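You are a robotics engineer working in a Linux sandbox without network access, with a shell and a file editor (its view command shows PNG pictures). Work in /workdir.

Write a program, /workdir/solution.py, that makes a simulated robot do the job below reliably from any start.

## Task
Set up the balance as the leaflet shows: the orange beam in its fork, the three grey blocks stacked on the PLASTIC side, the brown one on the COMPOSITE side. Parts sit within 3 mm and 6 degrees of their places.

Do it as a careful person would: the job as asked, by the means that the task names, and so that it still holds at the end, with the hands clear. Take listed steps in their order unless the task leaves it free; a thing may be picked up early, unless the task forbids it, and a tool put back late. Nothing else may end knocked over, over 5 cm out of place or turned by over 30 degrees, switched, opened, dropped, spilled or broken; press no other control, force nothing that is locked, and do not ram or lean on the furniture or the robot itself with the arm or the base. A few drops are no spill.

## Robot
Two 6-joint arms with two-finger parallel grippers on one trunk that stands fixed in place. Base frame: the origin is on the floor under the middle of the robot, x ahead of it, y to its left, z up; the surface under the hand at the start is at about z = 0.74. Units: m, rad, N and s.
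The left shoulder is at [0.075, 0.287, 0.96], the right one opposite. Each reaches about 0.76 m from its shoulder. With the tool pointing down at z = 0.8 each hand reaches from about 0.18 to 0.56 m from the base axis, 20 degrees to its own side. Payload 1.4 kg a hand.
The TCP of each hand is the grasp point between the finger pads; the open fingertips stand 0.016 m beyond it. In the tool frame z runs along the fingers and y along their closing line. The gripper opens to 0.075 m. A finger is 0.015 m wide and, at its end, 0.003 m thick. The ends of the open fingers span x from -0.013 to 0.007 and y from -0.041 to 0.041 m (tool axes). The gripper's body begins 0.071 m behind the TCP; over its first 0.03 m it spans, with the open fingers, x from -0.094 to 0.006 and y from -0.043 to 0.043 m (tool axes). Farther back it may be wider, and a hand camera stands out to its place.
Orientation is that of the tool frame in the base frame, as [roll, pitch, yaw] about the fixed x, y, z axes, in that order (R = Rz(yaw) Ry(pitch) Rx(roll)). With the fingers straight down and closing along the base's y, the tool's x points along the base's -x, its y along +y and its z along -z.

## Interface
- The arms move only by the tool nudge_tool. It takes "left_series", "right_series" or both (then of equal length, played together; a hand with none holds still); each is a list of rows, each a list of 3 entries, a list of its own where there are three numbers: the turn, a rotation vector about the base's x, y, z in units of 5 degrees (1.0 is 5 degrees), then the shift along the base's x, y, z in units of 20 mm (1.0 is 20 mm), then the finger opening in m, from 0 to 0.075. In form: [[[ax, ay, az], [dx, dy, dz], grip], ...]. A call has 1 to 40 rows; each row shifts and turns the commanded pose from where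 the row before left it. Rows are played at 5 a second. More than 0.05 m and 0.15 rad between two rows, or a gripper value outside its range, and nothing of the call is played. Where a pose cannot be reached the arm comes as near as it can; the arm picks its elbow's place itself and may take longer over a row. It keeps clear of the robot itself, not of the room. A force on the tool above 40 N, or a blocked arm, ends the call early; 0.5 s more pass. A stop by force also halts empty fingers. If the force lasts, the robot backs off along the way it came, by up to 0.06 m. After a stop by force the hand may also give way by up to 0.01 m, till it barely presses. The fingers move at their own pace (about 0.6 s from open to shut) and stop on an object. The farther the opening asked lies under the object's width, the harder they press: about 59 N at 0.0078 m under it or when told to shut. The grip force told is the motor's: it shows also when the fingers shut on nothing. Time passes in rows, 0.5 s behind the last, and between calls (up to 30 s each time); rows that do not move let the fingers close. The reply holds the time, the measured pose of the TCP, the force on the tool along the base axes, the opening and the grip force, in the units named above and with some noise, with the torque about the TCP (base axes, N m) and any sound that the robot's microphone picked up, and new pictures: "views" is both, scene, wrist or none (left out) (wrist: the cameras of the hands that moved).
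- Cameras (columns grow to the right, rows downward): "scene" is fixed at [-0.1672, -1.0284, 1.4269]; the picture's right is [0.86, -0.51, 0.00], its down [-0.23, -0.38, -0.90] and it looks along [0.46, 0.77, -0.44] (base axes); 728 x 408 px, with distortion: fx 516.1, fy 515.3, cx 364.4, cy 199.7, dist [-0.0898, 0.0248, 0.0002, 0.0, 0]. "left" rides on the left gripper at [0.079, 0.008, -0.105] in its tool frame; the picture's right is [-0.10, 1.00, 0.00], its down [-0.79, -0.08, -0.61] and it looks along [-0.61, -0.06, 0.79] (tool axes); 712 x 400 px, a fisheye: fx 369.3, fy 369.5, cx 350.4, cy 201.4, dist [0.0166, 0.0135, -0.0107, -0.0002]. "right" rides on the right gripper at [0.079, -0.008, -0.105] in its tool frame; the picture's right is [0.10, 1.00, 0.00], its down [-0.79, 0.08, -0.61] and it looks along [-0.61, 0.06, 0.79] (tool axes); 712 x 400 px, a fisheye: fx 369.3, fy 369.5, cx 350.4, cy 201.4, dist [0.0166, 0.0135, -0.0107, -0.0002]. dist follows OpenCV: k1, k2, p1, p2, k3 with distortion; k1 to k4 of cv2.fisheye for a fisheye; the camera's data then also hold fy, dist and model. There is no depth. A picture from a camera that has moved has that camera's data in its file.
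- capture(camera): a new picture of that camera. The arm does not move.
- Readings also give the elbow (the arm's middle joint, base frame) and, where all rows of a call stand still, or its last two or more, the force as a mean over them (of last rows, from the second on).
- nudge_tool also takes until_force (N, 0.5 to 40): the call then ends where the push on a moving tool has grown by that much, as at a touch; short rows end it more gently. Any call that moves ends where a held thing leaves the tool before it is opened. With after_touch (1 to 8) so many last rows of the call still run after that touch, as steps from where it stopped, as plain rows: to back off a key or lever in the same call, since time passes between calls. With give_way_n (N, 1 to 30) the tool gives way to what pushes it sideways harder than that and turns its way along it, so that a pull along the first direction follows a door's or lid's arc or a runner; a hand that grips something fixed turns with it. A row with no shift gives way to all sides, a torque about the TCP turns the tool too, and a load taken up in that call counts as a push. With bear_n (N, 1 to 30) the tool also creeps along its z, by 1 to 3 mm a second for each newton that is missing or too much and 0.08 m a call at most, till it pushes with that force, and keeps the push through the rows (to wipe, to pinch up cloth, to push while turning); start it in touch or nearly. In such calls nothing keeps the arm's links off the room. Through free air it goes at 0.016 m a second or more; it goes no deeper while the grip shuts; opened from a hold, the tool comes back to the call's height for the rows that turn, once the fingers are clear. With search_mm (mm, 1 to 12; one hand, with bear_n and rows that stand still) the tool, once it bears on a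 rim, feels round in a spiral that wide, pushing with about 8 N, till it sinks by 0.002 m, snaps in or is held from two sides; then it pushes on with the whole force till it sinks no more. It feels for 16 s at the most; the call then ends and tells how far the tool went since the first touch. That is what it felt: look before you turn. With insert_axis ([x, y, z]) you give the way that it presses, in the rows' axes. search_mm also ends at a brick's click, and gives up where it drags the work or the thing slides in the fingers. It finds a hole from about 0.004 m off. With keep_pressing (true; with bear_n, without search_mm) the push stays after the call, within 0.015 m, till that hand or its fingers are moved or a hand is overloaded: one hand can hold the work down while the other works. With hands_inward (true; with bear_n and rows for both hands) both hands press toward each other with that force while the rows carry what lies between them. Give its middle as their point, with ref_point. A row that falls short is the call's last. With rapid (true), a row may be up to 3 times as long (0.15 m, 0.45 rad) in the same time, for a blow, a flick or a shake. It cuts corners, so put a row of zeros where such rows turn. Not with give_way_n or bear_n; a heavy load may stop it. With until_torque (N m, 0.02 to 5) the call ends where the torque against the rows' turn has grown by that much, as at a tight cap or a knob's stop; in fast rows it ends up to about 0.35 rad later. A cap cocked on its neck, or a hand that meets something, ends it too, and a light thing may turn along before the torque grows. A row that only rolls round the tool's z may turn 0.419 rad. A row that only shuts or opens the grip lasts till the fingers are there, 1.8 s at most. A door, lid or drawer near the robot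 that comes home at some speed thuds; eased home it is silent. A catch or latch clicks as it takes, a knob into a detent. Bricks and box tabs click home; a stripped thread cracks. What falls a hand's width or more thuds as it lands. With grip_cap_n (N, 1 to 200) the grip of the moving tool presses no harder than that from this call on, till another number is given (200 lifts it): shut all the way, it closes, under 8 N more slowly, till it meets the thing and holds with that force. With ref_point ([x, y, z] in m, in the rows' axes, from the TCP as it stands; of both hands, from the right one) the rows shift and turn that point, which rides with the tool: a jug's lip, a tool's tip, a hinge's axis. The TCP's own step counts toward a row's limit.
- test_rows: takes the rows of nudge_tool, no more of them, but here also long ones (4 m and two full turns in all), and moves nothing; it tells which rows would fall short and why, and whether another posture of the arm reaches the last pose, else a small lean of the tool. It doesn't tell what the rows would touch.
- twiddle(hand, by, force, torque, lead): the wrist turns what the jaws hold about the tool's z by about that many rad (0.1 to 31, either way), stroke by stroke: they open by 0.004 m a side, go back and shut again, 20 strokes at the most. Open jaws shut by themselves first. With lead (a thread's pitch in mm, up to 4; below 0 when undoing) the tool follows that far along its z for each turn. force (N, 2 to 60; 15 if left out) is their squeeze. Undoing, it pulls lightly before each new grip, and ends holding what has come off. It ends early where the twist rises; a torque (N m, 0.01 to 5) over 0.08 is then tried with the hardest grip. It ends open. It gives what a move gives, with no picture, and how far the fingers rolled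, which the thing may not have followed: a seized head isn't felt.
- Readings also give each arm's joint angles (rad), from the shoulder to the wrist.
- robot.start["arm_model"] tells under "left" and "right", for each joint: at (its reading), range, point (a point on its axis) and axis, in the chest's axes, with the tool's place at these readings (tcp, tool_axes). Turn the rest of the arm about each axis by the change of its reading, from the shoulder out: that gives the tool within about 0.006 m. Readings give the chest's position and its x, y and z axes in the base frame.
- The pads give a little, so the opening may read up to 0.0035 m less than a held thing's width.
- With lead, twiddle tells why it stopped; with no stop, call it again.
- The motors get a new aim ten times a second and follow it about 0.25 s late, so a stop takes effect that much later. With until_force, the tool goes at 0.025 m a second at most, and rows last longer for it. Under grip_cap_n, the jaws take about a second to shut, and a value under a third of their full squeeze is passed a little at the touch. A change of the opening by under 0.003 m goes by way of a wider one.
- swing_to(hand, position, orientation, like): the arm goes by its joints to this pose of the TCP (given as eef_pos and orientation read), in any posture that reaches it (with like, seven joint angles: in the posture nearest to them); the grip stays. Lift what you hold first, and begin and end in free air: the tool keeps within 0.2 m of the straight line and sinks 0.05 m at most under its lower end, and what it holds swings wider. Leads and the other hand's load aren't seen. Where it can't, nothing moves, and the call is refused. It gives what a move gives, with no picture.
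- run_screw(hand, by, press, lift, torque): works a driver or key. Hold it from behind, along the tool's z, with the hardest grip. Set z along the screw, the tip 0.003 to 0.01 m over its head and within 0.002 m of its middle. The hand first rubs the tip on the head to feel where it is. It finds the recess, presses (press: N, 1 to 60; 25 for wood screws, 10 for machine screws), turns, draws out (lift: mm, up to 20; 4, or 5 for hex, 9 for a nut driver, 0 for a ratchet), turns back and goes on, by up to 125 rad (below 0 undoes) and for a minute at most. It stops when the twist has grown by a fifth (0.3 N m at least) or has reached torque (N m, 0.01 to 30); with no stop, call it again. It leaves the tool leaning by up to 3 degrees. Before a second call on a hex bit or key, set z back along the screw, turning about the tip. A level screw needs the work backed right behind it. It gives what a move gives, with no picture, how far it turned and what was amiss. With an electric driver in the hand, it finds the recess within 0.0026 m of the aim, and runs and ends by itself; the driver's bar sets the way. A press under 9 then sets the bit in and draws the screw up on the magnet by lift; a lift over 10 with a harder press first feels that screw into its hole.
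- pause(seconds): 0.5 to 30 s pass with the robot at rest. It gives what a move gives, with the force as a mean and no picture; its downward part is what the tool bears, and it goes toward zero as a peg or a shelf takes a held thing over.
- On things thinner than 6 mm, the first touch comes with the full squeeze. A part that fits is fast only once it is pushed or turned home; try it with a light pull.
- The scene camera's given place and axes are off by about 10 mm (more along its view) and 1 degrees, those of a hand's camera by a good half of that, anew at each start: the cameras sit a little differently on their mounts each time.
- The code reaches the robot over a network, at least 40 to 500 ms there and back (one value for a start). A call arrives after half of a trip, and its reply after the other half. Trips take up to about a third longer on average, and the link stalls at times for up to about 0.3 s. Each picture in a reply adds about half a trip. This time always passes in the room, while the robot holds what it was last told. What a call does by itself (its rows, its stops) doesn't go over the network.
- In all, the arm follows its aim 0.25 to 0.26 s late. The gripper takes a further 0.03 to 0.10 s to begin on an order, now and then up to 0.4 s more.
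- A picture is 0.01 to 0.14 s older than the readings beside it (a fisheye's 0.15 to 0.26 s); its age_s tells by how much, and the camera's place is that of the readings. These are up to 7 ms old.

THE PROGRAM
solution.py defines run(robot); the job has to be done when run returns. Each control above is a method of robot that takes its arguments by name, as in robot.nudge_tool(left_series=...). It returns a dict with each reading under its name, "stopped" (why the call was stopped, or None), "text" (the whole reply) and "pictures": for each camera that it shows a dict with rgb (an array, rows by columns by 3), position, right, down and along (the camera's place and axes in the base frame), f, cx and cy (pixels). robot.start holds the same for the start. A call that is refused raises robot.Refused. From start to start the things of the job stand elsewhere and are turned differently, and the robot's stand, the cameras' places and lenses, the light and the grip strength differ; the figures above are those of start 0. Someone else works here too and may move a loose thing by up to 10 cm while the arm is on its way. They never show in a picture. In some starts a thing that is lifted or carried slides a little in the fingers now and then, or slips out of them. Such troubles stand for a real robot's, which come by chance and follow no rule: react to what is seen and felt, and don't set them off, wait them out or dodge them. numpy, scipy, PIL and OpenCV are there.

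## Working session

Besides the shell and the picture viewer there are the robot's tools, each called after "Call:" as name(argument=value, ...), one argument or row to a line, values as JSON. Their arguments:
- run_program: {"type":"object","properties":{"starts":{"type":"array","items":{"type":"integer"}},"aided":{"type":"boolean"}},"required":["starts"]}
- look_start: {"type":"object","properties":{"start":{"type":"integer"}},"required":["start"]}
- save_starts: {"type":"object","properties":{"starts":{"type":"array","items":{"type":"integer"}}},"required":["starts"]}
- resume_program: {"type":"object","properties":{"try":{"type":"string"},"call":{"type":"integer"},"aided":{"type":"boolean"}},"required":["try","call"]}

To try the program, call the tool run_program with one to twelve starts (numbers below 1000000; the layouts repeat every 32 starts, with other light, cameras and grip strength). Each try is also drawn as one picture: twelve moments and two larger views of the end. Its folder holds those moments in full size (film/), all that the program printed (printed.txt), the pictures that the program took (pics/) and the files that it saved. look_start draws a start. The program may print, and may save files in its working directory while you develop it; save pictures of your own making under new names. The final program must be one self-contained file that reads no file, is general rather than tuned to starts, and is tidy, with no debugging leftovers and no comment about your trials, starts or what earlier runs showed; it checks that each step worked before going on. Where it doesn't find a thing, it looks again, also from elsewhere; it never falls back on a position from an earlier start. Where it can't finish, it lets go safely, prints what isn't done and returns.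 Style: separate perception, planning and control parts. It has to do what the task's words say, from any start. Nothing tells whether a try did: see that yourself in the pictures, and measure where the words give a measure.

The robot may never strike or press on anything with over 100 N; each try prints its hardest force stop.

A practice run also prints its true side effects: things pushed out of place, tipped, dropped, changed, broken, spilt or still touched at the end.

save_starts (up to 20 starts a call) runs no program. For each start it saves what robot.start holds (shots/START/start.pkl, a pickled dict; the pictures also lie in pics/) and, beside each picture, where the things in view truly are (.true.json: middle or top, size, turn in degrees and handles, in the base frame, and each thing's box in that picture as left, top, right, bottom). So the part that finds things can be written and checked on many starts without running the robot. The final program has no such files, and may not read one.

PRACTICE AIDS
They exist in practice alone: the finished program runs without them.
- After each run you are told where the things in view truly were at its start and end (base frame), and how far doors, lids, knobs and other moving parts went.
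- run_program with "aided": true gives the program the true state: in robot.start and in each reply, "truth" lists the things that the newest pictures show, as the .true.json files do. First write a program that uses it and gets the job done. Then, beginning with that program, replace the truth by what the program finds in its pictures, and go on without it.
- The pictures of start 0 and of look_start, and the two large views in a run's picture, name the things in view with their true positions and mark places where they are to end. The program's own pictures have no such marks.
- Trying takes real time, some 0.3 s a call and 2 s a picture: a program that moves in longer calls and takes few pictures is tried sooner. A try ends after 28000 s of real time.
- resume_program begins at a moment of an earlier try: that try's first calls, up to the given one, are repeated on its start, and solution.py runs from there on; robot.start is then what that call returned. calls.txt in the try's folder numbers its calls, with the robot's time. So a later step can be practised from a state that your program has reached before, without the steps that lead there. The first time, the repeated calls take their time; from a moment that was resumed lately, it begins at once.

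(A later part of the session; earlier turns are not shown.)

```bash
cd /workdir && cat src/g_*.py src/h_*.py
```

```text
# ======================================================================================================================
# Planning: grasps, places to set things down, and ways between them
# ======================================================================================================================

# tool: the tool's pose in the thing's frame; back: the way out in that frame; opening: of the fingers on the way in.
Grasp = collections.namedtuple("Grasp", "tool back opening")
Pick = collections.namedtuple("Pick", "hand thing grasp turned")  # turned: the thing's frame for the grasp, in its own


def grasp_from_above(x, z, lean, opening):
    """Closes along the thing's y, with the fingertips at this x and z (mm)."""
    leaning = tool_pose((0, 0, 0), 0, lean * DEG)
    tool = shifted(leaning, np.array([x, 0, z]) * MM - leaning[:3, :3] @ FINGERTIP)
    return Grasp(tool, np.array([-15, 0, 42]) * MM, opening * MM)


def grasp_from_beside(end, slant):
    """Closes on the top and the underside of the beam's crossbar, with the camera toward the pin."""
    level = np.array([(-end, 0, 0), (0, 0, end), (0, 1, 0)], float).T
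    tool = pose(np.array([end * 40, -4, -0.5]) * MM, turn((0, 0, slant * DEG)) @ level)
    return Grasp(tool, -55 * MM * tool[:3, 2], 44 * MM)


def grasp_on_tray(end, lean):
    """Closes on the long walls of one of the beam's trays."""
    tool, back, opening = grasp_from_above(-33, -69.5, lean, 70)
    across = flat_pose(end * TRAY_ARM * MM, 0, 0, np.pi / 2)
    return Grasp(across @ tool, across[:3, :3] @ back, opening)


# In the order of preference. Only a block that is held near one end, by leaning fingers, gets past the beam's leg.
GRASPS = {
    BLOCK: [grasp_from_above(x, -1.5, lean, opening) for opening in (70, 57)
            for x, lean in ((-28, 35), (-8, 5), (-5, 20), (-28, 15), (0, 35))],
    BEAM: [grasp_from_above(-58, -9, lean, 44) for lean in (15, 30, 0)]
    + [grasp_from_beside(end, slant) for slant in (0, 15, -15) for end in (-1, 1)]
    + [grasp_from_above(x, -9, lean, 44) for x, lean in ((-70, 35), (-35, 30), (35, 20))]
    + [grasp_on_tray(end, 35) for end in (-1, 1)],
}
WIDTHS = {BLOCK: BLOCK_SIZE, BEAM: (52.9, 9.4, 21)}  # between the fingers, as they close along x, y or z
SKEWS = {BLOCK: (0, 14, -14), BEAM: (0,)}  # degrees; a block turns into line as the fingers close
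LIFT = {BLOCK: 0.025, BEAM: 0.035}         # how far a thing goes straight up from its place
HALF_TURN = np.diag([-1.0, -1.0, 1.0, 1.0])


def line(start, end, step=0.01):
    count = int(max(distance(start, end) / step, np.linalg.norm(turn_vector(inverse(start) @ end)) / (4 * step))) + 2
    return np.array([blend(start, end, share) for share in np.linspace(0, 1, count)])


def arc(hand, start, end, level, step=0.012):
    """Poses from start to end: round the shoulder with the load kept level, or else straight by the joints."""
    centre = np.r_[hand.arm.points[0, :2], 0]

    def polar(tool):
        x, y, z = tool[:3, 3] - centre
        bearing, heading = np.arctan2(y, x), np.arctan2(-tool[1, 0], -tool[0, 0])
        return np.r_[np.hypot(x, y), bearing, z, wrapped(heading - bearing), turn_vector(inverse(tool_pose((0, 0, 0), heading)) @ tool)]

    def cartesian(radius, bearing, z, heading, *tilt):
        return stepped(tool_pose(centre + (radius * np.cos(bearing), radius * np.sin(bearing), z), bearing + heading), (0, 0, 0, *tilt))

    joints = hand.arm.solve([start, end])
    count = int(max(distance(start, end), np.abs(joints[1] - joints[0]).max() / 4) / step) + 2
    if level:
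        return np.array([cartesian(*row) for row in np.linspace(polar(start), polar(end), count)])
    return hand.arm.chain(np.linspace(*joints, count))[0]


class Planner:
    WORK_ROOM, WAY_ROOM = 0.1, 0.02      # rad that the joints keep in hand
    WORK_GAP, WAY_GAP = 2 * MM, 22 * MM  # what the hand and its load keep clear by
    HIGH = 0.96                          # above this nothing stands round the table
    BEFORE_ROBOT = np.array([[0.15, 0, 0]])

    def __init__(self, scene, hands):
        self.scene, self.hands = scene, hands

    def gap(self, shape, poses, skip=None, table=True):
        """The least gap between the shape at these poses and the room, leaving out one thing and what that bears."""
        points = apply(poses, shape.corners).reshape(-1, 3)
        inside = np.maximum(self.scene.ground.inset(points, self.BEFORE_ROBOT), points[:, 2] - self.HIGH)
        gaps = [inside.min(), points[:, 2].min() - TABLE if table else 1.0]
        return min(gaps + [thing.shape.clearance(shape, inverse(thing.pose) @ poses)
                           for thing in self.scene.present if skip not in thing.lineage])

    def hand_gap(self, hand, tools, opening, skip=None):
        """The least gap of the hand at these poses; it also keeps out of the other hand's parking place."""
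        fingers = hand_shape(round(opening / MM))
        apart = (hand.sign * apply(tools, np.vstack([fingers.corners, WRIST.corners]))[..., 1]).min() + 0.26
        return min(apart, self.gap(fingers, tools, skip), self.gap(WRIST, tools, skip))

    @staticmethod
    def _work_tools(thing, grasp, places):
        """For each place, the tool's poses: at the grasp, backed out of it, and with the thing lifted."""
        tools = np.stack([places @ grasp.tool, places @ shifted(grasp.tool, grasp.back), places @ grasp.tool], -3)
        tools[..., 2, 2, 3] += LIFT[thing.shape]
        return tools

    def _room(self, hand, thing, grasp, places):
        tools = self._work_tools(thing, grasp, np.asarray(places))
        return hand.calibration.room(tools.reshape(-1, 4, 4)).reshape(-1, 3).min(1)

    def can_work(self, hand, thing, grasp, place, opening):
        """Whether the hand can take the thing from this place, or leave it there, with its fingers opened so far."""
        if self._room(hand, thing, grasp, [place])[0] < self.WORK_ROOM:
            return False
        at, back, lifted = self._work_tools(thing, grasp, place)
        return self.hand_gap(hand, np.vstack([line(at, back), line(at, lifted)]), opening, thing) > self.WORK_GAP

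    def final_place(self, hand, thing, grasp, goal):
        """The goal, either way round, as the hand can reach it with this grasp; else None."""
        opening = release_opening(thing, grasp.tool)
        return next((place for place in (goal, goal @ HALF_TURN)
                     if self.can_work(hand, thing, grasp, raised(place, 3 * MM), opening)), None)

    def _spots(self, thing):
        """Poses of the thing all over the table."""
        ground = self.scene.ground
        grid = np.stack(np.meshgrid(*(np.arange(*span, 0.02) for span in ground.bounds.T), [0]), -1).reshape(-1, 3)
        spots = np.tile([thing.shape.on_table(0, 0, yaw) for yaw in np.arange(0, 360, 10) * DEG], (len(grid), 1, 1, 1))
        spots[..., :2, 3] = apply(ground.frame, grid)[:, None, :2]
        spots = spots.reshape(-1, 4, 4)
        corners = np.array(list(itertools.product(*zip(thing.shape.low, thing.shape.high))))
        return spots[ground.inset(apply(spots, corners)).min(1) > 0.02]

    def waiting_place(self, hand, thing, grasp, goal):
        """A place on the table where this grasp can leave the thing and from where some hand can take it to the goal."""
        spots = self._spots(thing)
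        rooms = self._room(hand, thing, grasp, spots)
        spots, rooms = spots[rooms > self.WORK_ROOM], rooms[rooms > self.WORK_ROOM]
        finals = [(other, last) for other in self.hands for last in GRASPS[thing.shape]
                  if self.final_place(other, thing, last, goal) is not None]
        detours = np.linalg.norm(spots[:, :2, 3] - thing.pose[:2, 3], axis=1)
        options = [] if finals else [(min(room, 0.3) - detour, spot, None) for room, detour, spot in zip(rooms, detours, spots)]
        for (other, last), turned in itertools.product(finals[:4] if len(spots) else [], (np.eye(4), HALF_TURN)):
            both = np.minimum(rooms, self._room(other, thing, last, spots @ turned))
            options += [(min(both[k], 0.3) - 0.5 * detours[k], spots[k], (other, thing, last, spots[k] @ turned, last.opening))
                        for k in np.flatnonzero(both > self.WORK_ROOM + 0.05)]
        for _, spot, onward in sorted(options, key=lambda option: -option[0])[:4000]:
            if (self.gap(thing.shape, spot[None], thing, table=False) > 0.018
                    and self.can_work(hand, thing, grasp, spot, grasp.opening) and (onward is None or self.can_work(*onward))):
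                return spot
        return None

    def picks(self, thing, goal):
        """The ways to take the thing from where it is, best first."""
        for skew, grasp in itertools.product(SKEWS[thing.shape], GRASPS[thing.shape]):
            pivot = pose(grasp.tool[:3, 3])
            picks = [Pick(hand, thing, grasp, half @ pivot @ flat_pose(0, 0, 0, skew * DEG) @ inverse(pivot))
                     for hand in self.hands if hand.calibration.begun for half in (np.eye(4), HALF_TURN)]

            def ease(pick):
                here, *there = self._room(*pick[:3], [thing.pose @ pick.turned, goal, goal @ HALF_TURN])
                return min(here, max(there)) + 0.1 * here

            yield from (pick for pick in sorted(picks, key=ease, reverse=True)
                        if self.can_work(*pick[:3], thing.pose @ pick.turned, grasp.opening))

    def choose_pick(self, things, goal):
        """A way to take one of the things straight to the goal, or else to a place from where it can go on."""
        picks = [pick for thing in things for pick in self.picks(thing, goal)]
        direct = (pick for pick in picks if self.final_place(*pick[:3], goal) is not None)
        relayed = (pick for pick in picks if self.waiting_place(*pick[:3], goal) is not None)
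        return next(itertools.chain(direct, relayed), None)

    def _way_gap(self, hand, tools, opening):
        load = next(iter(self.scene.borne_by(hand.tool)), None)
        gap = self.hand_gap(hand, tools, opening, load)
        if load is None:
            return gap
        carried = tools @ load.local
        return min(gap, self.gap(load.shape, carried, load), self.scene.ground.inset(carried[:, :3, 3]).min())

    def _above(self, hand, tool, height, retreat, inward):
        """The pose brought up to the height and drawn back, by at least so far and as far as its reach needs."""
        way = hand.arm.points[0] - tool[:3, 3] if inward else tool[:3, 0] * abs(tool[2, 2]) - tool[:3, 2]
        lifted = raised(tool, max(0.0, height - tool[2, 3]))
        poses = [shifted(lifted, unit(way * (1, 1, 0)) * (retreat + more)) for more in (0, 0.03, 0.06, 0.1, 0.15)]
        return next((p for p, room in zip(poses, hand.calibration.room(poses)) if room > 0.06), tool)

    def route(self, hand, goal, opening):
        """Two stretches of poses, up from the tool and across, on a low, free way that ends over the goal; else None."""
        start = hand.tool.pose
        ends = np.array([start, goal])
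        end_gaps = [min(self.WAY_GAP, self._way_gap(hand, end[None], opening) - 1 * MM) for end in ends]
        room = min(self.WAY_ROOM, hand.calibration.room(ends).min() - 0.01)
        ways = itertools.product((0, 0.015, 0.03, 0.05, 0.08, 0.12, 0.17, 0.22), (0, 0.04, 0.08, 0.13, 0.18), *[(True, False)] * 2)
        for rise, retreat, inward, level in sorted(ways, key=lambda way: way[0] + 0.7 * way[1] + 0.08 * (not way[3])):
            first, last = (self._above(hand, end, ends[:, 2, 3].min() + rise, retreat, inward) for end in ends)
            up, across, down = line(start, first), arc(hand, first, last, level), line(last, goal)
            if (hand.calibration.room(np.vstack([up, across, down])).min() > room
                    and all(self._way_gap(hand, tools, opening) > gap
                            for tools, gap in zip((up, down, across), end_gaps + [self.WAY_GAP]))):
                return up, across
        return None


def held_width(thing, tool):
    """How thick the thing is between the fingers of a tool at this pose in its frame."""
    return WIDTHS[thing.shape][np.abs(tool[:3, 1]).argmax()] * MM


def release_opening(thing, tool):
    return held_width(thing, tool) + (10 if thing.shape is BLOCK else 18) * MM


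# ======================================================================================================================
# Control: one hand
# ======================================================================================================================

class Setback(Exception):
    """A step has not gone as planned; the job goes on from a new look at how things stand."""


def camera_pose(picture):
    axes = np.array([picture["right"], picture["down"], picture["along"]]).T
    return pose(picture["position"], Rotation.from_matrix(axes).as_matrix())


def paced(poses, pace):
    """One pose a row along the stretch, eased at both ends, and at most `pace` (m) apart."""
    lengths = [np.hypot(distance(a, b), 0.2 * np.linalg.norm(turn_vector(inverse(a) @ b))) for a, b in zip(poses, poses[1:])]
    marks = np.r_[0, np.cumsum(lengths)]
    count = int(marks[-1] / pace + 2 * min(1, marks[-1] / pace)) + 1
    speeds = np.minimum(np.minimum(np.arange(count) + 1, count - np.arange(count)), 3)
    places = np.interp(marks[-1] * np.cumsum(speeds) / speeds.sum(), marks, np.arange(len(poses)))
    return [blend(poses[k], poses[k + 1], place - k) for place in places for k in [min(int(place), len(poses) - 2)]]


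class Drive:
    """The soft joints of an arm. A joint only moves once its aim leads it by more than its friction and its play."""

    PLAY = np.array([2.7, 0, 0, 0, 1.5, 1.0]) * 1e-3       # rad to either side, between a motor and its link
    FRICTION = np.array([4.2, 0, 8.2, 4.8, 6.5, 6]) * 1e-3  # rad to either side, between an aim and its motor
    FRICTION_PER_LOAD = np.array([0, 1.75, 0, 0, 0, 0]) * 1e-3
    CLEAR_STEP = 3e-3                                       # rad; a smaller step is not driven in full

    def __init__(self, arm, reading):
        self.arm = arm
        self.motors = self.links = self.aim = arm.solve([reading])[0]
        self.bias = np.zeros(6)  # the lead at which a joint is in the middle between its two ways

    def _widths(self, joints):
        return self.PLAY + self.FRICTION + self.FRICTION_PER_LOAD * np.abs(self.arm.load(joints))

    def aims(self, path):
        """The aims that take the links along a path of joint angles, and the way in which each moves at its end."""
        widths = self._widths(path)
        ways, aims = 0.5 * np.clip((self.aim - self.links - self.bias) / widths[0], -1, 1), []
        for joints, step, width in zip(path, np.diff(path, axis=0, prepend=[self.links]), widths):
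            ways = np.clip(ways + step / self.CLEAR_STEP, -1, 1)
            aims.append(joints + self.bias + ways * width)
        return np.array(aims), ways

    def update(self, aim, reading, ways):
        """Takes in where the motors have got to."""
        before, self.aim, self.motors = self.links, *self.arm.solve([aim, reading])
        self.links = np.clip(self.links, self.motors - self.PLAY, self.motors + self.PLAY)
        width, lead = self._widths(self.links[None])[0], self.aim - self.links - self.bias
        slid = (np.abs(ways) == 1) & (np.abs(self.links - before) > self.CLEAR_STEP)
        self.bias += 0.7 * (lead - np.where(slid, ways * width, np.clip(lead, -width, width)))


class Hand:
    """Moves one arm and takes its pictures. `tool` is where the hand truly is, `aim` what the arm was last told."""

    ROWS = 40  # the most that a call takes

    def __init__(self, robot, side):
        self.robot, self.side, self.sign = robot, side, 1 if side == "left" else -1
        self.arm = Arm(robot.start, side)
        self.calibration = Calibration(self.arm)
        self.tool = Body(None, np.eye(4), name="hand")
        self.grip = FULL_OPENING
        self.aim = self._pose_in(robot.start)
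        self.drive = Drive(self.arm, self.aim)
        self._read(robot.start, np.zeros(6))
        self.mount = inverse(self.aim) @ camera_pose(robot.start["pictures"][side])
        self.camera = Body(None, self.mount, self.tool)
        self.parking = tool_pose((0.29, 0.39 * self.sign, 1.0))

    def _pose_in(self, reply):
        return pose(reply[self.side + "_eef_pos"], Rotation.from_euler("xyz", reply[self.side + "_orientation"]).as_matrix())

    def _read(self, reply, ways):
        self.drive.update(self.aim, self._pose_in(reply), ways)
        self.reading = self.arm.chain(self.drive.links[None])[0][0]
        self.width = reply[self.side + "_width"]
        self.tool.shape, self.tool.local = hand_shape(round(self.width / MM)), self.calibration.tool(self.reading)

    def _play(self, aims, ways=np.zeros(6)):
        """Sends the arm through these commanded poses, one a row."""
        rows = []
        for aim in aims:
            for part in paced([self.aim, aim], 0.012) if distance(self.aim, aim) > 0.045 else [aim]:
                change = np.r_[turn_vector(part @ inverse(self.aim)) / (5 * DEG), (part - self.aim)[:3, 3] / (20 * MM)]
                rows.append([change[:3].tolist(), change[3:].tolist(), float(self.grip)])
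                self.aim = part
        for first in range(0, len(rows), self.ROWS):
            reply = self.robot.nudge_tool(**{self.side + "_series": rows[first:first + self.ROWS]}, views="none")
            if reply["stopped"]:
                self.aim = self._pose_in(reply)
                self._read(reply, np.zeros(6))
                raise Setback(f"the {self.side} arm was stopped ({reply['stopped']})")
        self._read(reply, ways)

    def picture(self):
        return View(self.robot.capture(camera=self.side)["pictures"][self.side], self.camera)

    def find_mount(self):
        """Finds how the camera sits on the hand, from where it shows the open fingers."""
        Fit(self.picture(), [self.tool], [self.tool], {self.camera: (self.mount, spread((3.5, 3.5, 6), 0.35))}, 200)

        if opening != self.grip:
            self.grip = opening
            self._play([self.aim])

    def follow(self, stretches, pace):
        """Moves the tool along these stretches of true poses, easing through the corners between them."""
        tools = [self.tool.pose]
        for stretch in stretches:
            tools += paced([tools[-1], *stretch[1:]], pace)
        joints = self.calibration.joints(tools)
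        aims, ways = self.drive.aims(self.drive.links + joints[1:] - joints[0])
        self._play(self.arm.chain(aims[[*range(len(aims)), -1]])[0], ways)

    def error(self, body, goal):
        """The twist from the goal to the body, which is the tool or the thing in it."""
        return twist_between(goal, body.pose)

    def settle(self, body, goal, tolerance, tries=4):
        """Brings the body to the goal by the arm's readings."""
        for _ in range(tries):
            if (np.abs(self.error(body, goal)) < tolerance).all():
                break
            self.follow([line(self.tool.pose, goal @ inverse(body.pose) @ self.tool.pose)], 6 * MM)
```

```bash
cd /workdir && cat src/i_*.py; cat dev/hook.py; cat dev/rp.py; cat dev/r2.py; ls dev runs
```

```text
# ======================================================================================================================
# Control: the job
# ======================================================================================================================

Step = collections.namedtuple("Step", "name bearer place words")
STEPS = [Step("beam", "stand", seat(), "the beam in its fork"),
         Step("brown", "beam", tray_place(1), "the brown block on the COMPOSITE tray")]
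STEPS += [Step("grey", "beam", tray_place(-1, level), f"grey block {level + 1} on the PLASTIC tray") for level in range(3)]

IN_PLACE = {BLOCK: twist(2.2, 3.5), BEAM: twist(2.2, (3, 6, 3))}
ROUGHLY = twist(3, 2.5)


def misfit(thing, step):
    """The twist from the step's place to the thing, whichever way round it lies."""
    return min((twist_between(step.place, thing.local @ half) for half in (np.eye(4), HALF_TURN)), key=lambda t: abs(t[5]))


class Job:
    MOST_MOVES = 60

    def __init__(self, robot):
        self.hands = [Hand(robot, "left"), Hand(robot, "right")]
        self.scene = Scene()
        self.planner = Planner(self.scene, self.hands)

    def load_of(self, hand):
        return next(iter(self.scene.borne_by(hand.tool)), None)

    def fulfilled_by(self, step):
        return next((thing for thing in self.scene.named(step.name) if thing.parent and thing.parent.name == step.bearer
                     and (np.abs(misfit(thing, step)) < IN_PLACE[thing.shape]).all()), None)

    def open_steps(self):
        return [step for step in STEPS if self.fulfilled_by(step) is None]

    def goal_of(self, step):
        return self.scene.one(step.bearer).pose @ step.place

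    def travel(self, hand, goal, opening):
        """Brings the hand over the goal."""
        for other in self.hands:
            if other is not hand:
                self.park(other)
        self.go_over(hand, goal, opening)

    def go_over(self, hand, goal, opening):
        load = self.load_of(hand)
        route = self.planner.route(hand, goal, hand.width if load else max(opening, hand.width))
        if route is None:
            raise Setback(f"no free way for the {hand.side} hand")
        if not load:
            hand.follow(route[:1], 0.022)
            hand.grip, route = opening, route[1:]
        hand.follow(route, 0.014 if load else 0.022)

    def park(self, hand):
        if distance(hand.tool.pose, hand.parking) > 0.05:
            self.go_over(hand, hand.parking, hand.grip)

    def look(self, hand, *things):
        seen = self.scene.observe(hand)
        for thing in things:
            if thing not in seen:
                raise Setback(f"the {hand.side} camera does not show the {thing.name} where it should be")

    def align(self, hand, body, goal, tolerance, things, tries=3):
        """Moves and looks till the picture shows the body at the goal, which is a function; says whether it does."""
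        for _ in range(tries):
            hand.settle(body, goal(), 0.7 * tolerance)
            self.look(hand, *things)
            if (np.abs(hand.error(body, goal())) < tolerance).all():
                return True
        return False

    def begin(self):
        for hand in self.hands:
            hand.follow([arc(hand, hand.tool.pose, hand.parking, False)], 0.022)
        for hand in self.hands:
            hand.find_mount()
        for hand in self.hands:
            hand.grip = 3 * MM
            for y in (0.39, 0.25, 0.1):
                hand.follow([line(hand.tool.pose, tool_pose((0.31, y * hand.sign, 1.0)))], 0.022)
                self.scene.observe(hand, surveying=True)
            hand.follow([line(hand.tool.pose, hand.parking)], 0.022)

    def fetch(self, step):
        goal = self.goal_of(step)
        placed = [self.fulfilled_by(other) for other in STEPS]
        things = sorted((thing for thing in self.scene.named(step.name) if thing not in placed),
                        key=lambda thing: distance(thing.pose, goal))
        pick = self.planner.choose_pick(things, goal)
        if pick is None:
            raise Setback(f"no hand can take the {step.name}")
        hand, thing, grasp, turned = pick

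        def tool(backed):
            return thing.pose @ turned @ shifted(grasp.tool, backed * grasp.back)

        self.travel(hand, tool(1), grasp.opening)
        self.look(hand)
        if thing.lost:
            raise Setback(f"the {thing.name} has been moved")
        self.align(hand, hand.tool, lambda: tool(1), ROUGHLY, [thing])
        self.align(hand, hand.tool, lambda: tool(0), twist(2, 2), [thing])
        self.take(hand, thing, grasp, turned)

    def take(self, hand, thing, grasp, turned):
        hand.set_grip(0.0)
        if not -4.5 * MM < hand.width - held_width(thing, grasp.tool) < 2 * MM:
            hand.set_grip(grasp.opening)
            raise Setback(f"the fingers did not close on the {thing.name}")
        miss = twist_between(thing.pose @ turned @ grasp.tool, hand.tool.pose)
        thing.parent, thing.local = hand.tool, inverse(stepped(grasp.tool, miss * (1, 0, 1, 0, 1, 0)))
        hand.settle(hand.tool, raised(hand.tool.pose, LIFT[thing.shape]), twist(5, 3), 3)
        self.look(hand, thing)

    def deliver(self, hand, step):
        thing = self.load_of(hand)
        grasp = Grasp(inverse(thing.local), None, None)
        grasp = min(GRASPS[thing.shape], key=lambda g: np.abs(g.tool - grasp.tool).sum())._replace(tool=grasp.tool)
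        goal = self.goal_of(step)
        place = self.planner.final_place(hand, thing, grasp, goal)
        bearer = self.scene.one(step.bearer)
        if place is None:
            place, bearer = self.planner.waiting_place(hand, thing, grasp, goal), None
        if place is None:
            raise Setback(f"no place for the {thing.name}")
        local = inverse(bearer.pose) @ place if bearer else place

        def over(height):
            return lambda: (bearer.pose if bearer else np.eye(4)) @ stepped(local, twist((0, 0, height)))

        self.travel(hand, raised(place @ grasp.tool, LIFT[thing.shape]), 0.0)
        watched = [thing, bearer] if bearer else [thing]
        self.look(hand, thing)
        self.align(hand, thing, over(LIFT[thing.shape] / MM), ROUGHLY, watched)
        if bearer is None:
            self.align(hand, thing, over(2), twist((5, 5, 2), (1.5, 1.5, 3)), watched)
        elif thing.shape is BEAM:
            self.align(hand, thing, over(29), twist((2, 1.2, 2.5), 1.2), watched, 4)
            self.align(hand, thing, over(10), twist((1.2, 1, 2.5), 1), watched, 4)
            self.align(hand, thing, over(1.5), twist((1, 0.8, 1.2), (1, 1.5, 0.7)), watched, 5)
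        elif step.place[2, 3] < TRAY_RIM * MM + 0.01:
            for _ in range(4):
                self.align(hand, thing, over(10), twist((0.6, 0.6, 1.2), (1, 1, 0.6)), watched, 6)
                if self.align(hand, thing, over(3), twist((1.6, 1.6, 2), 2), watched, 1):
                    break
        else:
            self.align(hand, thing, over(6), twist((1.2, 1.2, 1.5), 1.2), watched, 4)
            self.align(hand, thing, over(1.2), twist((0.9, 0.9, 1.2), 1.2), watched, 4)
        tool = hand.tool.pose
        hand.set_grip(release_opening(thing, grasp.tool))
        thing.parent, thing.local = bearer, stepped(local, hand.error(thing, over(0)()) * (1, 1, 0, 0, 0, 1))
        if bearer and thing.shape is BEAM and abs(yaw_of(thing.local)) > np.pi / 2:
            thing.local = thing.local @ HALF_TURN
        hand.settle(hand.tool, shifted(tool, place[:3, :3] @ grasp.back), twist(6, 3), 2)
        self.look(hand, *watched)

    def work(self):
        self.begin()
        for _ in range(self.MOST_MOVES):
            steps = self.open_steps()
            if not steps:
                break
            holding = next((hand for hand in self.hands if self.load_of(hand)), None)
            if holding:
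                self.deliver(holding, steps[0])
            else:
                self.fetch(steps[0])
        for hand in self.hands:
            self.park(hand)


def run(robot):
    Job(robot).work()


# ---------------------------------------------------------------- DEV HOOK
import pickle, traceback, time
np.set_printoptions(precision=1, suppress=True, linewidth=250)
DEV = dict(log=open("log.txt", "w"), n=0, obs=[], truth=None, t=0.0, job=None, calls=[])
def _md(t): return np.r_[t[:3] * 1e3, np.degrees(t[3:])]
def _log(*a): print(f"{DEV['n']:4d} {DEV['t']:6.1f}", *a, file=DEV["log"], flush=True)
_print = print
def print(*a, **k):
    if "file" not in k: _log("PRINT", *a)
    _print(*a, **k)
class _Robot:
    def __init__(s, robot): s.robot = robot; s.start = robot.start; s.Refused = robot.Refused
    def __getattr__(s, name):
        def call(**k):
            r = getattr(s.robot, name)(**k); DEV["n"] += 1; DEV["t"] = r.get("time_s", DEV["t"])
            if name == "capture": DEV["truth"] = r.pop("truth", None); DEV["pic"] = {a: b for a, b in r["pictures"][k["camera"]].items() if a != "rgb"}
            else:
                DEV["calls"].append((DEV["n"], k, {a: b for a, b in r.items() if a not in ("pictures", "truth")}))
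                extra = [l for l in r["text"].split("\n") if not l.startswith(("left_", "right_", "time_s", "chest", "left joints allow", "right joints allow"))]
                if r["stopped"] or extra: _log("  REPLY", r["stopped"], extra)
            return r
        return call
def _state(job):
    things = job.scene.things; tools = [h.tool for h in job.hands]
    return dict(things=[(t.name, t.local.copy(), None if t.parent is None else (tools + things).index(t.parent) if t.parent in tools + things else None, t.lost) for t in things],
                hands=[dict(tool=h.tool.local.copy(), width=h.width, cam=h.camera.local.copy(), mount=h.mount, reading=h.reading, aim=h.aim, grip=h.grip,
                            cal=(h.calibration.errors.copy(), h.calibration.covariance.copy(), h.calibration.remainder.copy(), h.calibration.begun)) for h in job.hands],
                ground=None if job.scene.ground is None else (job.scene.ground.frame, job.scene.ground.box.copy()))
_MATCH = {}
_fit = Fit.__init__
def _fit_logged(s, *a, **k):
    _fit(s, *a, **k); _MATCH.update({b: (s.match[b], s.seen[b]) for b in s.match})
Fit.__init__ = _fit_logged
_observe = Scene.observe
def _observe_logged(s, hand, *a, **k):
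    job = DEV["job"]; before = _state(job); pred = hand.tool.local; t0 = time.process_time(); _MATCH.clear()
    seen = _observe(s, hand, *a, **k)
    DEV["obs"].append(dict(n=DEV["n"], side=hand.side, before=before, after=_state(job), truth=DEV["truth"], pic=DEV["pic"], seen=[s.things.index(t) for t in seen if t in s.things]))
    _log(f"  look {hand.side[0]}", _md(twist_between(pred, hand.tool.local)), " ".join(f"{t.name[:2]}{'' if t in seen else '?'}{'LOST' if t.lost else ''}:{_MATCH[t][0]:.2f}/{_MATCH[t][1]}" for t in s.things if t in _MATCH), f"{time.process_time() - t0:.1f}s")
    return seen
Scene.observe = _observe_logged
def _trace(cls, name, after=None):
    f = getattr(cls, name, None)
    if f is None: return
    def g(s, *a, **k):
        if after is None: _log(name, *[getattr(x, "words", None) or getattr(x, "side", None) or getattr(x, "name", "") for x in a])
        t0 = time.process_time(); r = f(s, *a, **k)
        if after: _log(name, after(s, r, *a, **k), f"{time.process_time() - t0:.1f}s")
        return r
    setattr(cls, name, g)
for _n in ("fetch", "deliver", "take", "recover", "survey", "inspect", "release", "search"): _trace(Job, _n)
_trace(Job, "align", lambda s, r, hand, body, goal, *a, **k: f"{r} {_md(hand.error(body, goal()))}")
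_trace(Hand, "settle", lambda s, r, body, goal, *a, **k: f"    {_md(s.error(body, goal))} aim-read {(s.aim - s.reading)[:3, 3] * 1e3}")
_trace(Hand, "set_grip", lambda s, r, o: f"{o * 1e3:.1f} -> {s.width * 1e3:.1f}")
_trace(Planner, "choose_pick", lambda s, r, *a, **k: r and f"{r.hand.side} {r.thing.name} at {r.thing.pose[:3, 3] * 1e3} grasp {[g is r.grasp for g in GRASPS[r.thing.shape]].index(True)} turned {np.degrees(yaw_of(r.turned)):.0f}")
_trace(Planner, "waiting_place", lambda s, r, *a, **k: None if r is None else f"{r[:3, 3] * 1e3} {np.degrees(yaw_of(r)):.0f}")
_trace(Planner, "route", lambda s, r, *a, **k: r and f"{r[0][0][:3, 3] * 1e3} {r[1][0][:3, 3] * 1e3} {r[1][-1][:3, 3] * 1e3} -> {a[1][:3, 3] * 1e3}")
_init = Job.__init__
def _init_logged(s, robot): _init(s, robot); DEV["job"] = s
Job.__init__ = _init_logged
_run = run
def run(robot):
    try: _run(_Robot(robot))
    except Exception:
        _log(traceback.format_exc()); _print(traceback.format_exc()[-400:])
    job = DEV["job"]
    for st in STEPS:
        c = [t for t in job.scene.named(st.name) if t.parent and t.parent.name == st.bearer]
        if c: _log("END", st.words, min((_md(misfit(t, st)) for t in c), key=lambda m: np.abs(m[:3]).sum()))
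    _print("calls", DEV["n"], "time", DEV["t"], "open", len(job.open_steps()))
    pickle.dump(dict(obs=DEV["obs"], calls=DEV["calls"], start={k: v for k, v in robot.start.items()}), open("dev.pkl", "wb"))
"""replay helpers: R=Run('012_start2'); sc,hand,H=R.state(n,'after')"""
from dbg import *
globals().update(load())
from PIL import Image
class FakeRobot:
    Refused=ValueError
    def __init__(s,st): s.start=st
    def capture(s,camera): return dict(pictures={camera:s.pic})
class Run:
    def __init__(s,name):
        s.dir=sorted(glob.glob(f'/workdir/runs/{name}'))[-1];d=pickle.load(open(s.dir+'/dev.pkl','rb'));s.__dict__.update(d);s.by={o['n']:o for o in s.obs}
        ns=[int(l.split()[0]) for l in open(s.dir+'/calls.txt') if 'capture' in l];fs=sorted((f for f in glob.glob(s.dir+'/pics/*.png') if '/000_' not in f),key=lambda f:int(f.split('/')[-1].split('_')[0]));s.files=dict(zip(ns,fs))
    def state(s,n,when='after'):
        o=s.by[n];S=o[when];rb=FakeRobot(s.start);job=Job(rb);H=job.hands;sc=job.scene
        rb.pic=dict(o['pic'],rgb=np.array(Image.open(s.files[n]).convert('RGB')))
        for h,d in zip(H,S['hands']):
            h.tool.local=d['tool'];h.width=d['width'];h.tool.shape=hand_shape(round(d['width']*1e3));h.camera.local=d['cam'];h.reading=d['reading'];h.aim=d['aim'];h.grip=d['grip']
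            c=h.calibration;c.errors,c.covariance,c.remainder,c.begun=d['cal'][:4]
        sc.things=[Body(SHAPES[nm],loc,name=nm) for nm,loc,_,_ in S['things']];al=[h.tool for h in H]+sc.things
        for t,(_,_,p,lost) in zip(sc.things,S['things']): t.parent=None if p is None else al[p];t.lost=lost
        if S['ground']: sc.ground=Ground(S['ground'][0]);sc.ground.box=S['ground'][1].copy()
        h=H[o['side']=='right'];s.job=job;s.view=View(rb.pic,h.camera);return sc,h
    def show(s,n,when='after',z=1.5,redo=False,plain=False,gamma=0.7):
        sc,h=s.state(n,'before' if redo else when)
        if redo: sc.observe(h)
        im=np.ascontiguousarray(overlay(s.view,[] if plain else sc.present+[h.tool],z,gamma=gamma));cv2.putText(im,str(n),(5,20),0,0.7,(255,255,0),2);return im
def sheet(ims,cols=2,out='/tmp/a.png'):
    ims=ims+[ims[0]*0]*(-len(ims)%cols);cv2.imwrite(out,np.vstack([np.hstack(ims[i:i+cols]) for i in range(0,len(ims),cols)])[...,::-1])
if __name__=='__main__':
    R=Run(sys.argv[1]);o=sys.argv[3] if len(sys.argv)>3 else ''
    ns=eval(sys.argv[2]);sheet([R.show(n,'before' if 'b' in o else 'after',z=2.5 if len(ns)==1 else 1.3 if len(ns)<7 else 0.9,redo='r' in o,plain='p' in o) for n in ns],1 if len(ns)==1 else 2 if len(ns)<7 else 3)
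"""re-run the looks one by one from their logged 'before' state"""
from rp import *
np.set_printoptions(precision=1,suppress=True,linewidth=250,formatter={'float':lambda x:f'{x:4.1f}'})
M={};_f=Fit.__init__
def g(s,*a,**k): _f(s,*a,**k);M.update({b:(s.match[b],s.seen[b]) for b in s.match})
Fit.__init__=g
R=Run(sys.argv[1]);lo,hi=eval(sys.argv[2])
for o in R.obs:
    if lo<=o['n']<=hi:
        sc,h=R.state(o['n'],'before');p=h.tool.local;M.clear();t0=time.time();seen=sc.observe(h);be=sc.one('beam')
        print(o['n'],o['side'][0],mmdeg(twist_between(p,h.tool.local)),' '.join(f"{t.name[:2]}{'' if t in seen else '?'}{'LOST' if t.lost else ''}:{M[t][0]:.2f}/{M[t][1]}" for t in sc.things if t in M),f'{time.time()-t0:.1f}s',mmdeg(twist_between(seat(),be.local)) if be in seen and be.parent and be.parent.name=='stand' else '')
dev:
ba.py
c1.pkl
c1.py
c10.py
c11.py
c12.py
c13.py
c14.py
c15.py
c2.py
c3.py
c4.py
c5.py
c6.py
c7.py
c8.py
c9.pkl
c9.py
dbg.py
ex1.py
ex2.py
ex3.py
ex4.py
ex5.py
ex6.py
ex7.py
ex8.py
ex9.py
ex_common.py
fing.pkl
fit0.py
hook.py
kin.py
mont.py
p1.py
p2.py
p3.py
p4.py
p5.py
plot.py
q1.py
q2.py
q3.py
q4.py
q5.py
q6.py
q7.py
q8.py
q9.py
r2.py
rp.py
s1.py
s2.py
s3.py
s4.py
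t1.py
t2.py
z.py

runs:
002_start1
004_start7
005_start7
006_start1
007_start1
008_start1
009_start1
009_start2
009_start3
010_start0
010_start1
010_start10
010_start11
010_start2
010_start3
010_start4
010_start5
010_start6
010_start7
010_start8
010_start9
011_start0
011_start10
011_start13
011_start17
011_start20
011_start21
011_start23
011_start25
011_start28
011_start3
011_start31
011_start8
012_start0
012_start10
012_start13
012_start2
012_start24
012_start5
013_start1
013_start2
013_start3
014_start1
014_start2
015_start1
015_start2
015_start3
015_start4
015_start5
```

View /workdir/start0/pics/000_scene.png

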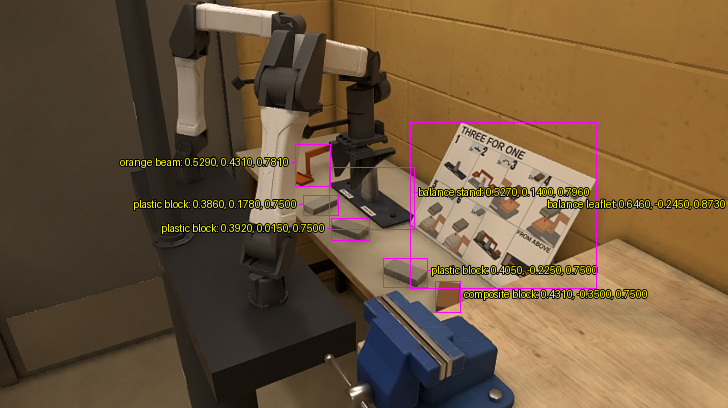

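```bash
cd /workdir && grep -v "joints allow" runs/012_start2/log.txt | cut -c1-200 | head -150
```

```text
   6    9.8   look l [-1.1 -2.  -1.5 -1.4 -0.9  0.5] st:0.96/576 gr:0.96/186 7.6s
   8   20.3   look l [ 6.2  0.4  2.1 -0.3 -0.4  0.1] st:0.94/565 gr:0.96/186 gr:0.95/186 5.8s
  10   28.8   look l [ 3.1 -2.3 -0.8 -0.3  0.  -0. ] st:0.96/362 gr:0.76/142 gr:0.98/186 be:0.96/488 br:0.94/186 6.1s
  13   40.6   look r [46.9 -8.  -2.9 -1.6 -1.8  1.9] st:0.98/576 gr:0.97/186 br:0.95/186 5.3s
  15   49.0   look r [-7.2  1.4  4.  -0.3  0.4 -0.1] st:0.98/488 gr:0.99/160 gr:0.94/186 be:0.87/466 br:1.00/123 gr:0.95/186 4.1s
  17   55.9   look r [-0.9  2.2  1.8  0.3  0.3 -0. ] st:0.99/313 gr:0.96/186 gr:0.80/142 be:0.93/468 br:0.96/186 gr:0.76/142 2.6s
  18   62.6 fetch the beam in its fork
  18   62.6 choose_pick left beam at [644.3 360.4 812. ] grasp 4 turned 180 0.4s
  18   62.6 route [ 287.7  387.6 1000. ] [ 287.7  387.6 1000. ] [617.3 294.4 826.5] -> [617.3 294.4 811.5] 0.2s
  21   70.5   look l [-1.1  2.  -1.9 -0.3  0.1 -0.5] be:0.90/146 1.5s
  23   74.8 settle     [-2.   0.7 -1.7 -0.2  0.4 -0.2] aim-read [ 0.5  1.  -4.8] 0.0s
  24   74.8   look l [-1.6 -0.1  0.8  0.5 -0.1  0.1] be:1.00/139 1.3s
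  28   80.5 settle     [ 0.7 -3.2 -0.4  0.3 -0.5  0.3] aim-read [0.4 1.4 3.6] 0.1s
  29   80.5   look l [-0.2  0.5  0.4 -0.1 -0.  -0.1] be:1.00/136 1.3s
  29   80.5 align True [-0.1 -2.6  0.1  0.2 -0.8  0.2] 2.7s
  32   86.7 settle     [-0.9  1.4  0.2 -0.4  0.1 -0.3] aim-read [-1.4  2.5 -8.5] 0.0s
  33   86.7   look l [-0.6  0.6 -0.1  0.1  0.1  0.1] be:0.99/118 1.1s
  34   88.9 settle     [-1.2 -1.4  0.9  0.1  0.5  0.2] aim-read [-2.5  2.4 -7.5] 0.0s
  35   88.9   look l [-0.2  0.6 -0.  -0.2 -0.  -0.1] be:0.99/110 1.2s
  35   88.9 align True [-1.4 -0.8  1.2 -0.1  0.2  0.1] 2.4s
  35   88.9 take left beam  
  36   91.3 set_grip 0.0 -> 21.5 0.1s
  38   95.0 settle     [ 1.4 -4.1 -0.5  1.2 -0.2  0.6] aim-read [ 4.2  0.7 22.6] 0.0s
  39   95.0   look l [-0.4  0.8 -0.  -0.   0.1 -0.1] be:0.97/98 1.1s
  39   95.0 deliver left the beam in its fork
  39   95.0 route [661.7 332.  842.5] [621.8 329.8 962.5] [520.  -49.8 962.5] -> [551.8 -74.  869.6] 3.0s
  42  109.8   look l [ 1.3 -3.2  1.  -0.2  0.6 -0. ] st:0.99/377 be:0.97/98 1.4s
  44  115.4 settle     [ 1.6 -1.5 -1.1 -0.7  0.3  0.1] aim-read [ 4.7  0.2 11.8] 0.0s
  45  115.4   look l [-1.4  2.7  0.5  0.7 -0.1  0.1] st:0.74/306 be:0.97/98 1.0s
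  46  117.5 settle     [ 1.  -0.2  1.5 -0.8  0.4  0.1] aim-read [3.7 0.2 9.9] 0.0s
  47  117.5   look l [-1.4 -0.2  0.1 -1.  -0.1 -0.5] st:0.94/300 be:0.97/98 1.0s
  47  117.5 align True [ 2.4 -0.   0.9  0.2 -0.1  0. ] 2.0s
  49  120.9 settle     [ 0.  -0.4  1.   0.2 -0.1  0. ] aim-read [4.3 0.3 8.5] 0.0s
  50  120.9   look l [-0.1  0.2  1.1 -0.1  0.1  0.1] st:0.94/274 be:0.97/98 1.3s
  50  120.9 align True [ 0.1  0.5  1.2  0.4 -0.1  0.2] 1.3s
  51  124.0 settle     [-0.5 -0.3 -1.4 -0.   0.4 -0.3] aim-read [ 4.  -0.3 10.4] 0.0s
  52  124.0   look l [0.1 1.1 1.2 0.1 0.1 0. ] st:0.91/220 be:0.86/87 1.1s
  52  124.0 align True [-0.3  0.8 -0.2 -0.1  0.4 -0. ] 1.1s
  56  129.5 settle     [ 0.2  0.2  0.4  0.1 -0.3  0. ] aim-read [3.1 0.1 7.7] 0.0s
  57  129.5   look l [ 0.2  1.   1.  -0.2 -0.  -0.1] st:0.91/215 be:0.81/79 1.3s
  61  135.1 settle     [-0.1  0.9  0.5  0.4 -0.4  0.1] aim-read [ 1.7 -0.1 10.4] 0.0s
  62  135.1   look l [ 0.7  0.5  0.8 -0.  -0.1 -0.1] st:0.93/216 be:0.84/77 1.2s
  66  140.6 settle     [ 0.5 -0.8 -2.  -0.   0.1 -0.2] aim-read [ 2.6  1.6 15.7] 0.0s
  67  140.6   look l [ 1.   1.   1.5 -0.1  0.2 -0.1] st:0.92/223 be:0.86/77 1.2s
  67  140.6 align True [-0.4  0.6 -1.1 -0.1 -0.  -0.1] 3.9s
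  68  142.9 set_grip 39.0 -> 38.6 0.0s
  69  145.2 settle     [ 2.1  4.3  5.  -0.5  0.8 -0.6] aim-read [-1.3 -1.3 11.4] 0.0s
  70  145.2   look l [ 0.3 -0.1  4.1  0.6  0.4  0.6] st:0.77/271 be:0.89/114 1.1s
  70  145.2 fetch the beam in its fork
  70  145.2 choose_pick right beam at [561.6 -34.9 835.3] grasp 3 turned 0 0.2s
  70  145.2 route [506.7 -68.2 839.3] [475.8 -42.7 839.3] [ 252.7  375.4 1000. ] -> [ 290.  390. 1000.] 0.2s
  72  156.5 route [ 290.  -387.  1001.8] [ 252.6 -372.9 1001.8] [472.4 -14.  850.6] -> [505.3   8.8 835.6] 0.4s
  75  165.7   look r [-1.9 -3.8 -0.3  0.7  3.1 -0.3] st:0.65/312 gr:0.96/91 be:0.96/135 1.5s
  78  171.7 settle     [ 0.1 -0.3 -0.6  0.3 -0.1  0.1] aim-read [ 2.2 -1.2 -6.1] 0.0s
  79  171.7   look r [-2.  -1.2  3.5 -0.2 -1.3 -0.1] st:0.78/266 gr:0.96/55 be:0.92/118 1.3s
  83  177.6 settle     [ 1.2  3.1 -1.  -0.3 -0.  -0.5] aim-read [ 1.9 -0.1  4.7] 0.0s
  84  177.6   look r [ 1.9  0.2  2.   0.2 -1.8 -0.2] st:0.94/259 gr:0.79/72 be:0.96/118 1.3s
  86  181.1 settle     [ 0.   0.3  1.1  0.3 -0.3 -0.1] aim-read [0.1 0.5 6.5] 0.0s
  87  181.1   look r [-0.7 -1.2  6.4 -1.1  0.6 -0.6] st:0.75/264 gr:0.95/63 be:0.93/115 1.4s
  87  181.1 align False [ 0.1 -0.2  3.2 -0.1  0.4 -0.2] 4.1s
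  91  189.5 settle     [ 8.6  9.4 17.9 -0.7 -2.4  0.2] aim-read [ -1.8  -0.1 -12. ] 0.0s
  92  189.5   look r [ 0.1  0.1  0.9 -0.2  0.  -0.2] st?:0.41/196 be?:0.50/94 1.5s
  92  189.5 Traceback (most recent call last):
  File "solution.py", line 1427, in run
    try: _run(_Robot(robot))
         ~~~~^^^^^^^^^^^^^^^
  File "solution.py", line 1362, in run
    Job(robot).work()
    ~~~~~~~~~~~~~~~^^
  File "solution.py", line 1356, in work
    self.fetch(steps[0])
    ~~~~~~~~~~^^^^^^^^^^
  File "solution.py", line 1411, in g
    t0 = time.process_time(); r = f(s, *a, **k)
                                  ~^^^^^^^^^^^^
  File "solution.py", line 1291, in fetch
    self.align(hand, hand.tool, lambda: tool(0), twist(2, 2), [thing])
    ~~~~~~~~~~^^^^^^^^^^^^^^^^^^^^^^^^^^^^^^^^^^^^^^^^^^^^^^^^^^^^^^^^
  File "solution.py", line 1411, in g
    t0 = time.process_time(); r = f(s, *a, **k)
                                  ~^^^^^^^^^^^^
  File "solution.py", line 1256, in align
    self.look(hand, *things)
    ~~~~~~~~~^^^^^^^^^^^^^^^
  File "solution.py", line 1250, in look
    raise Setback(f"the {hand.side} camera does not show the {thing.name} where it should be")
<run_path>.Setback: the right camera does not show the beam where it should be

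  92  189.5 END the beam in its fork [-1.   4.1  0.9 -0.7 -0.5 -0.2]
```

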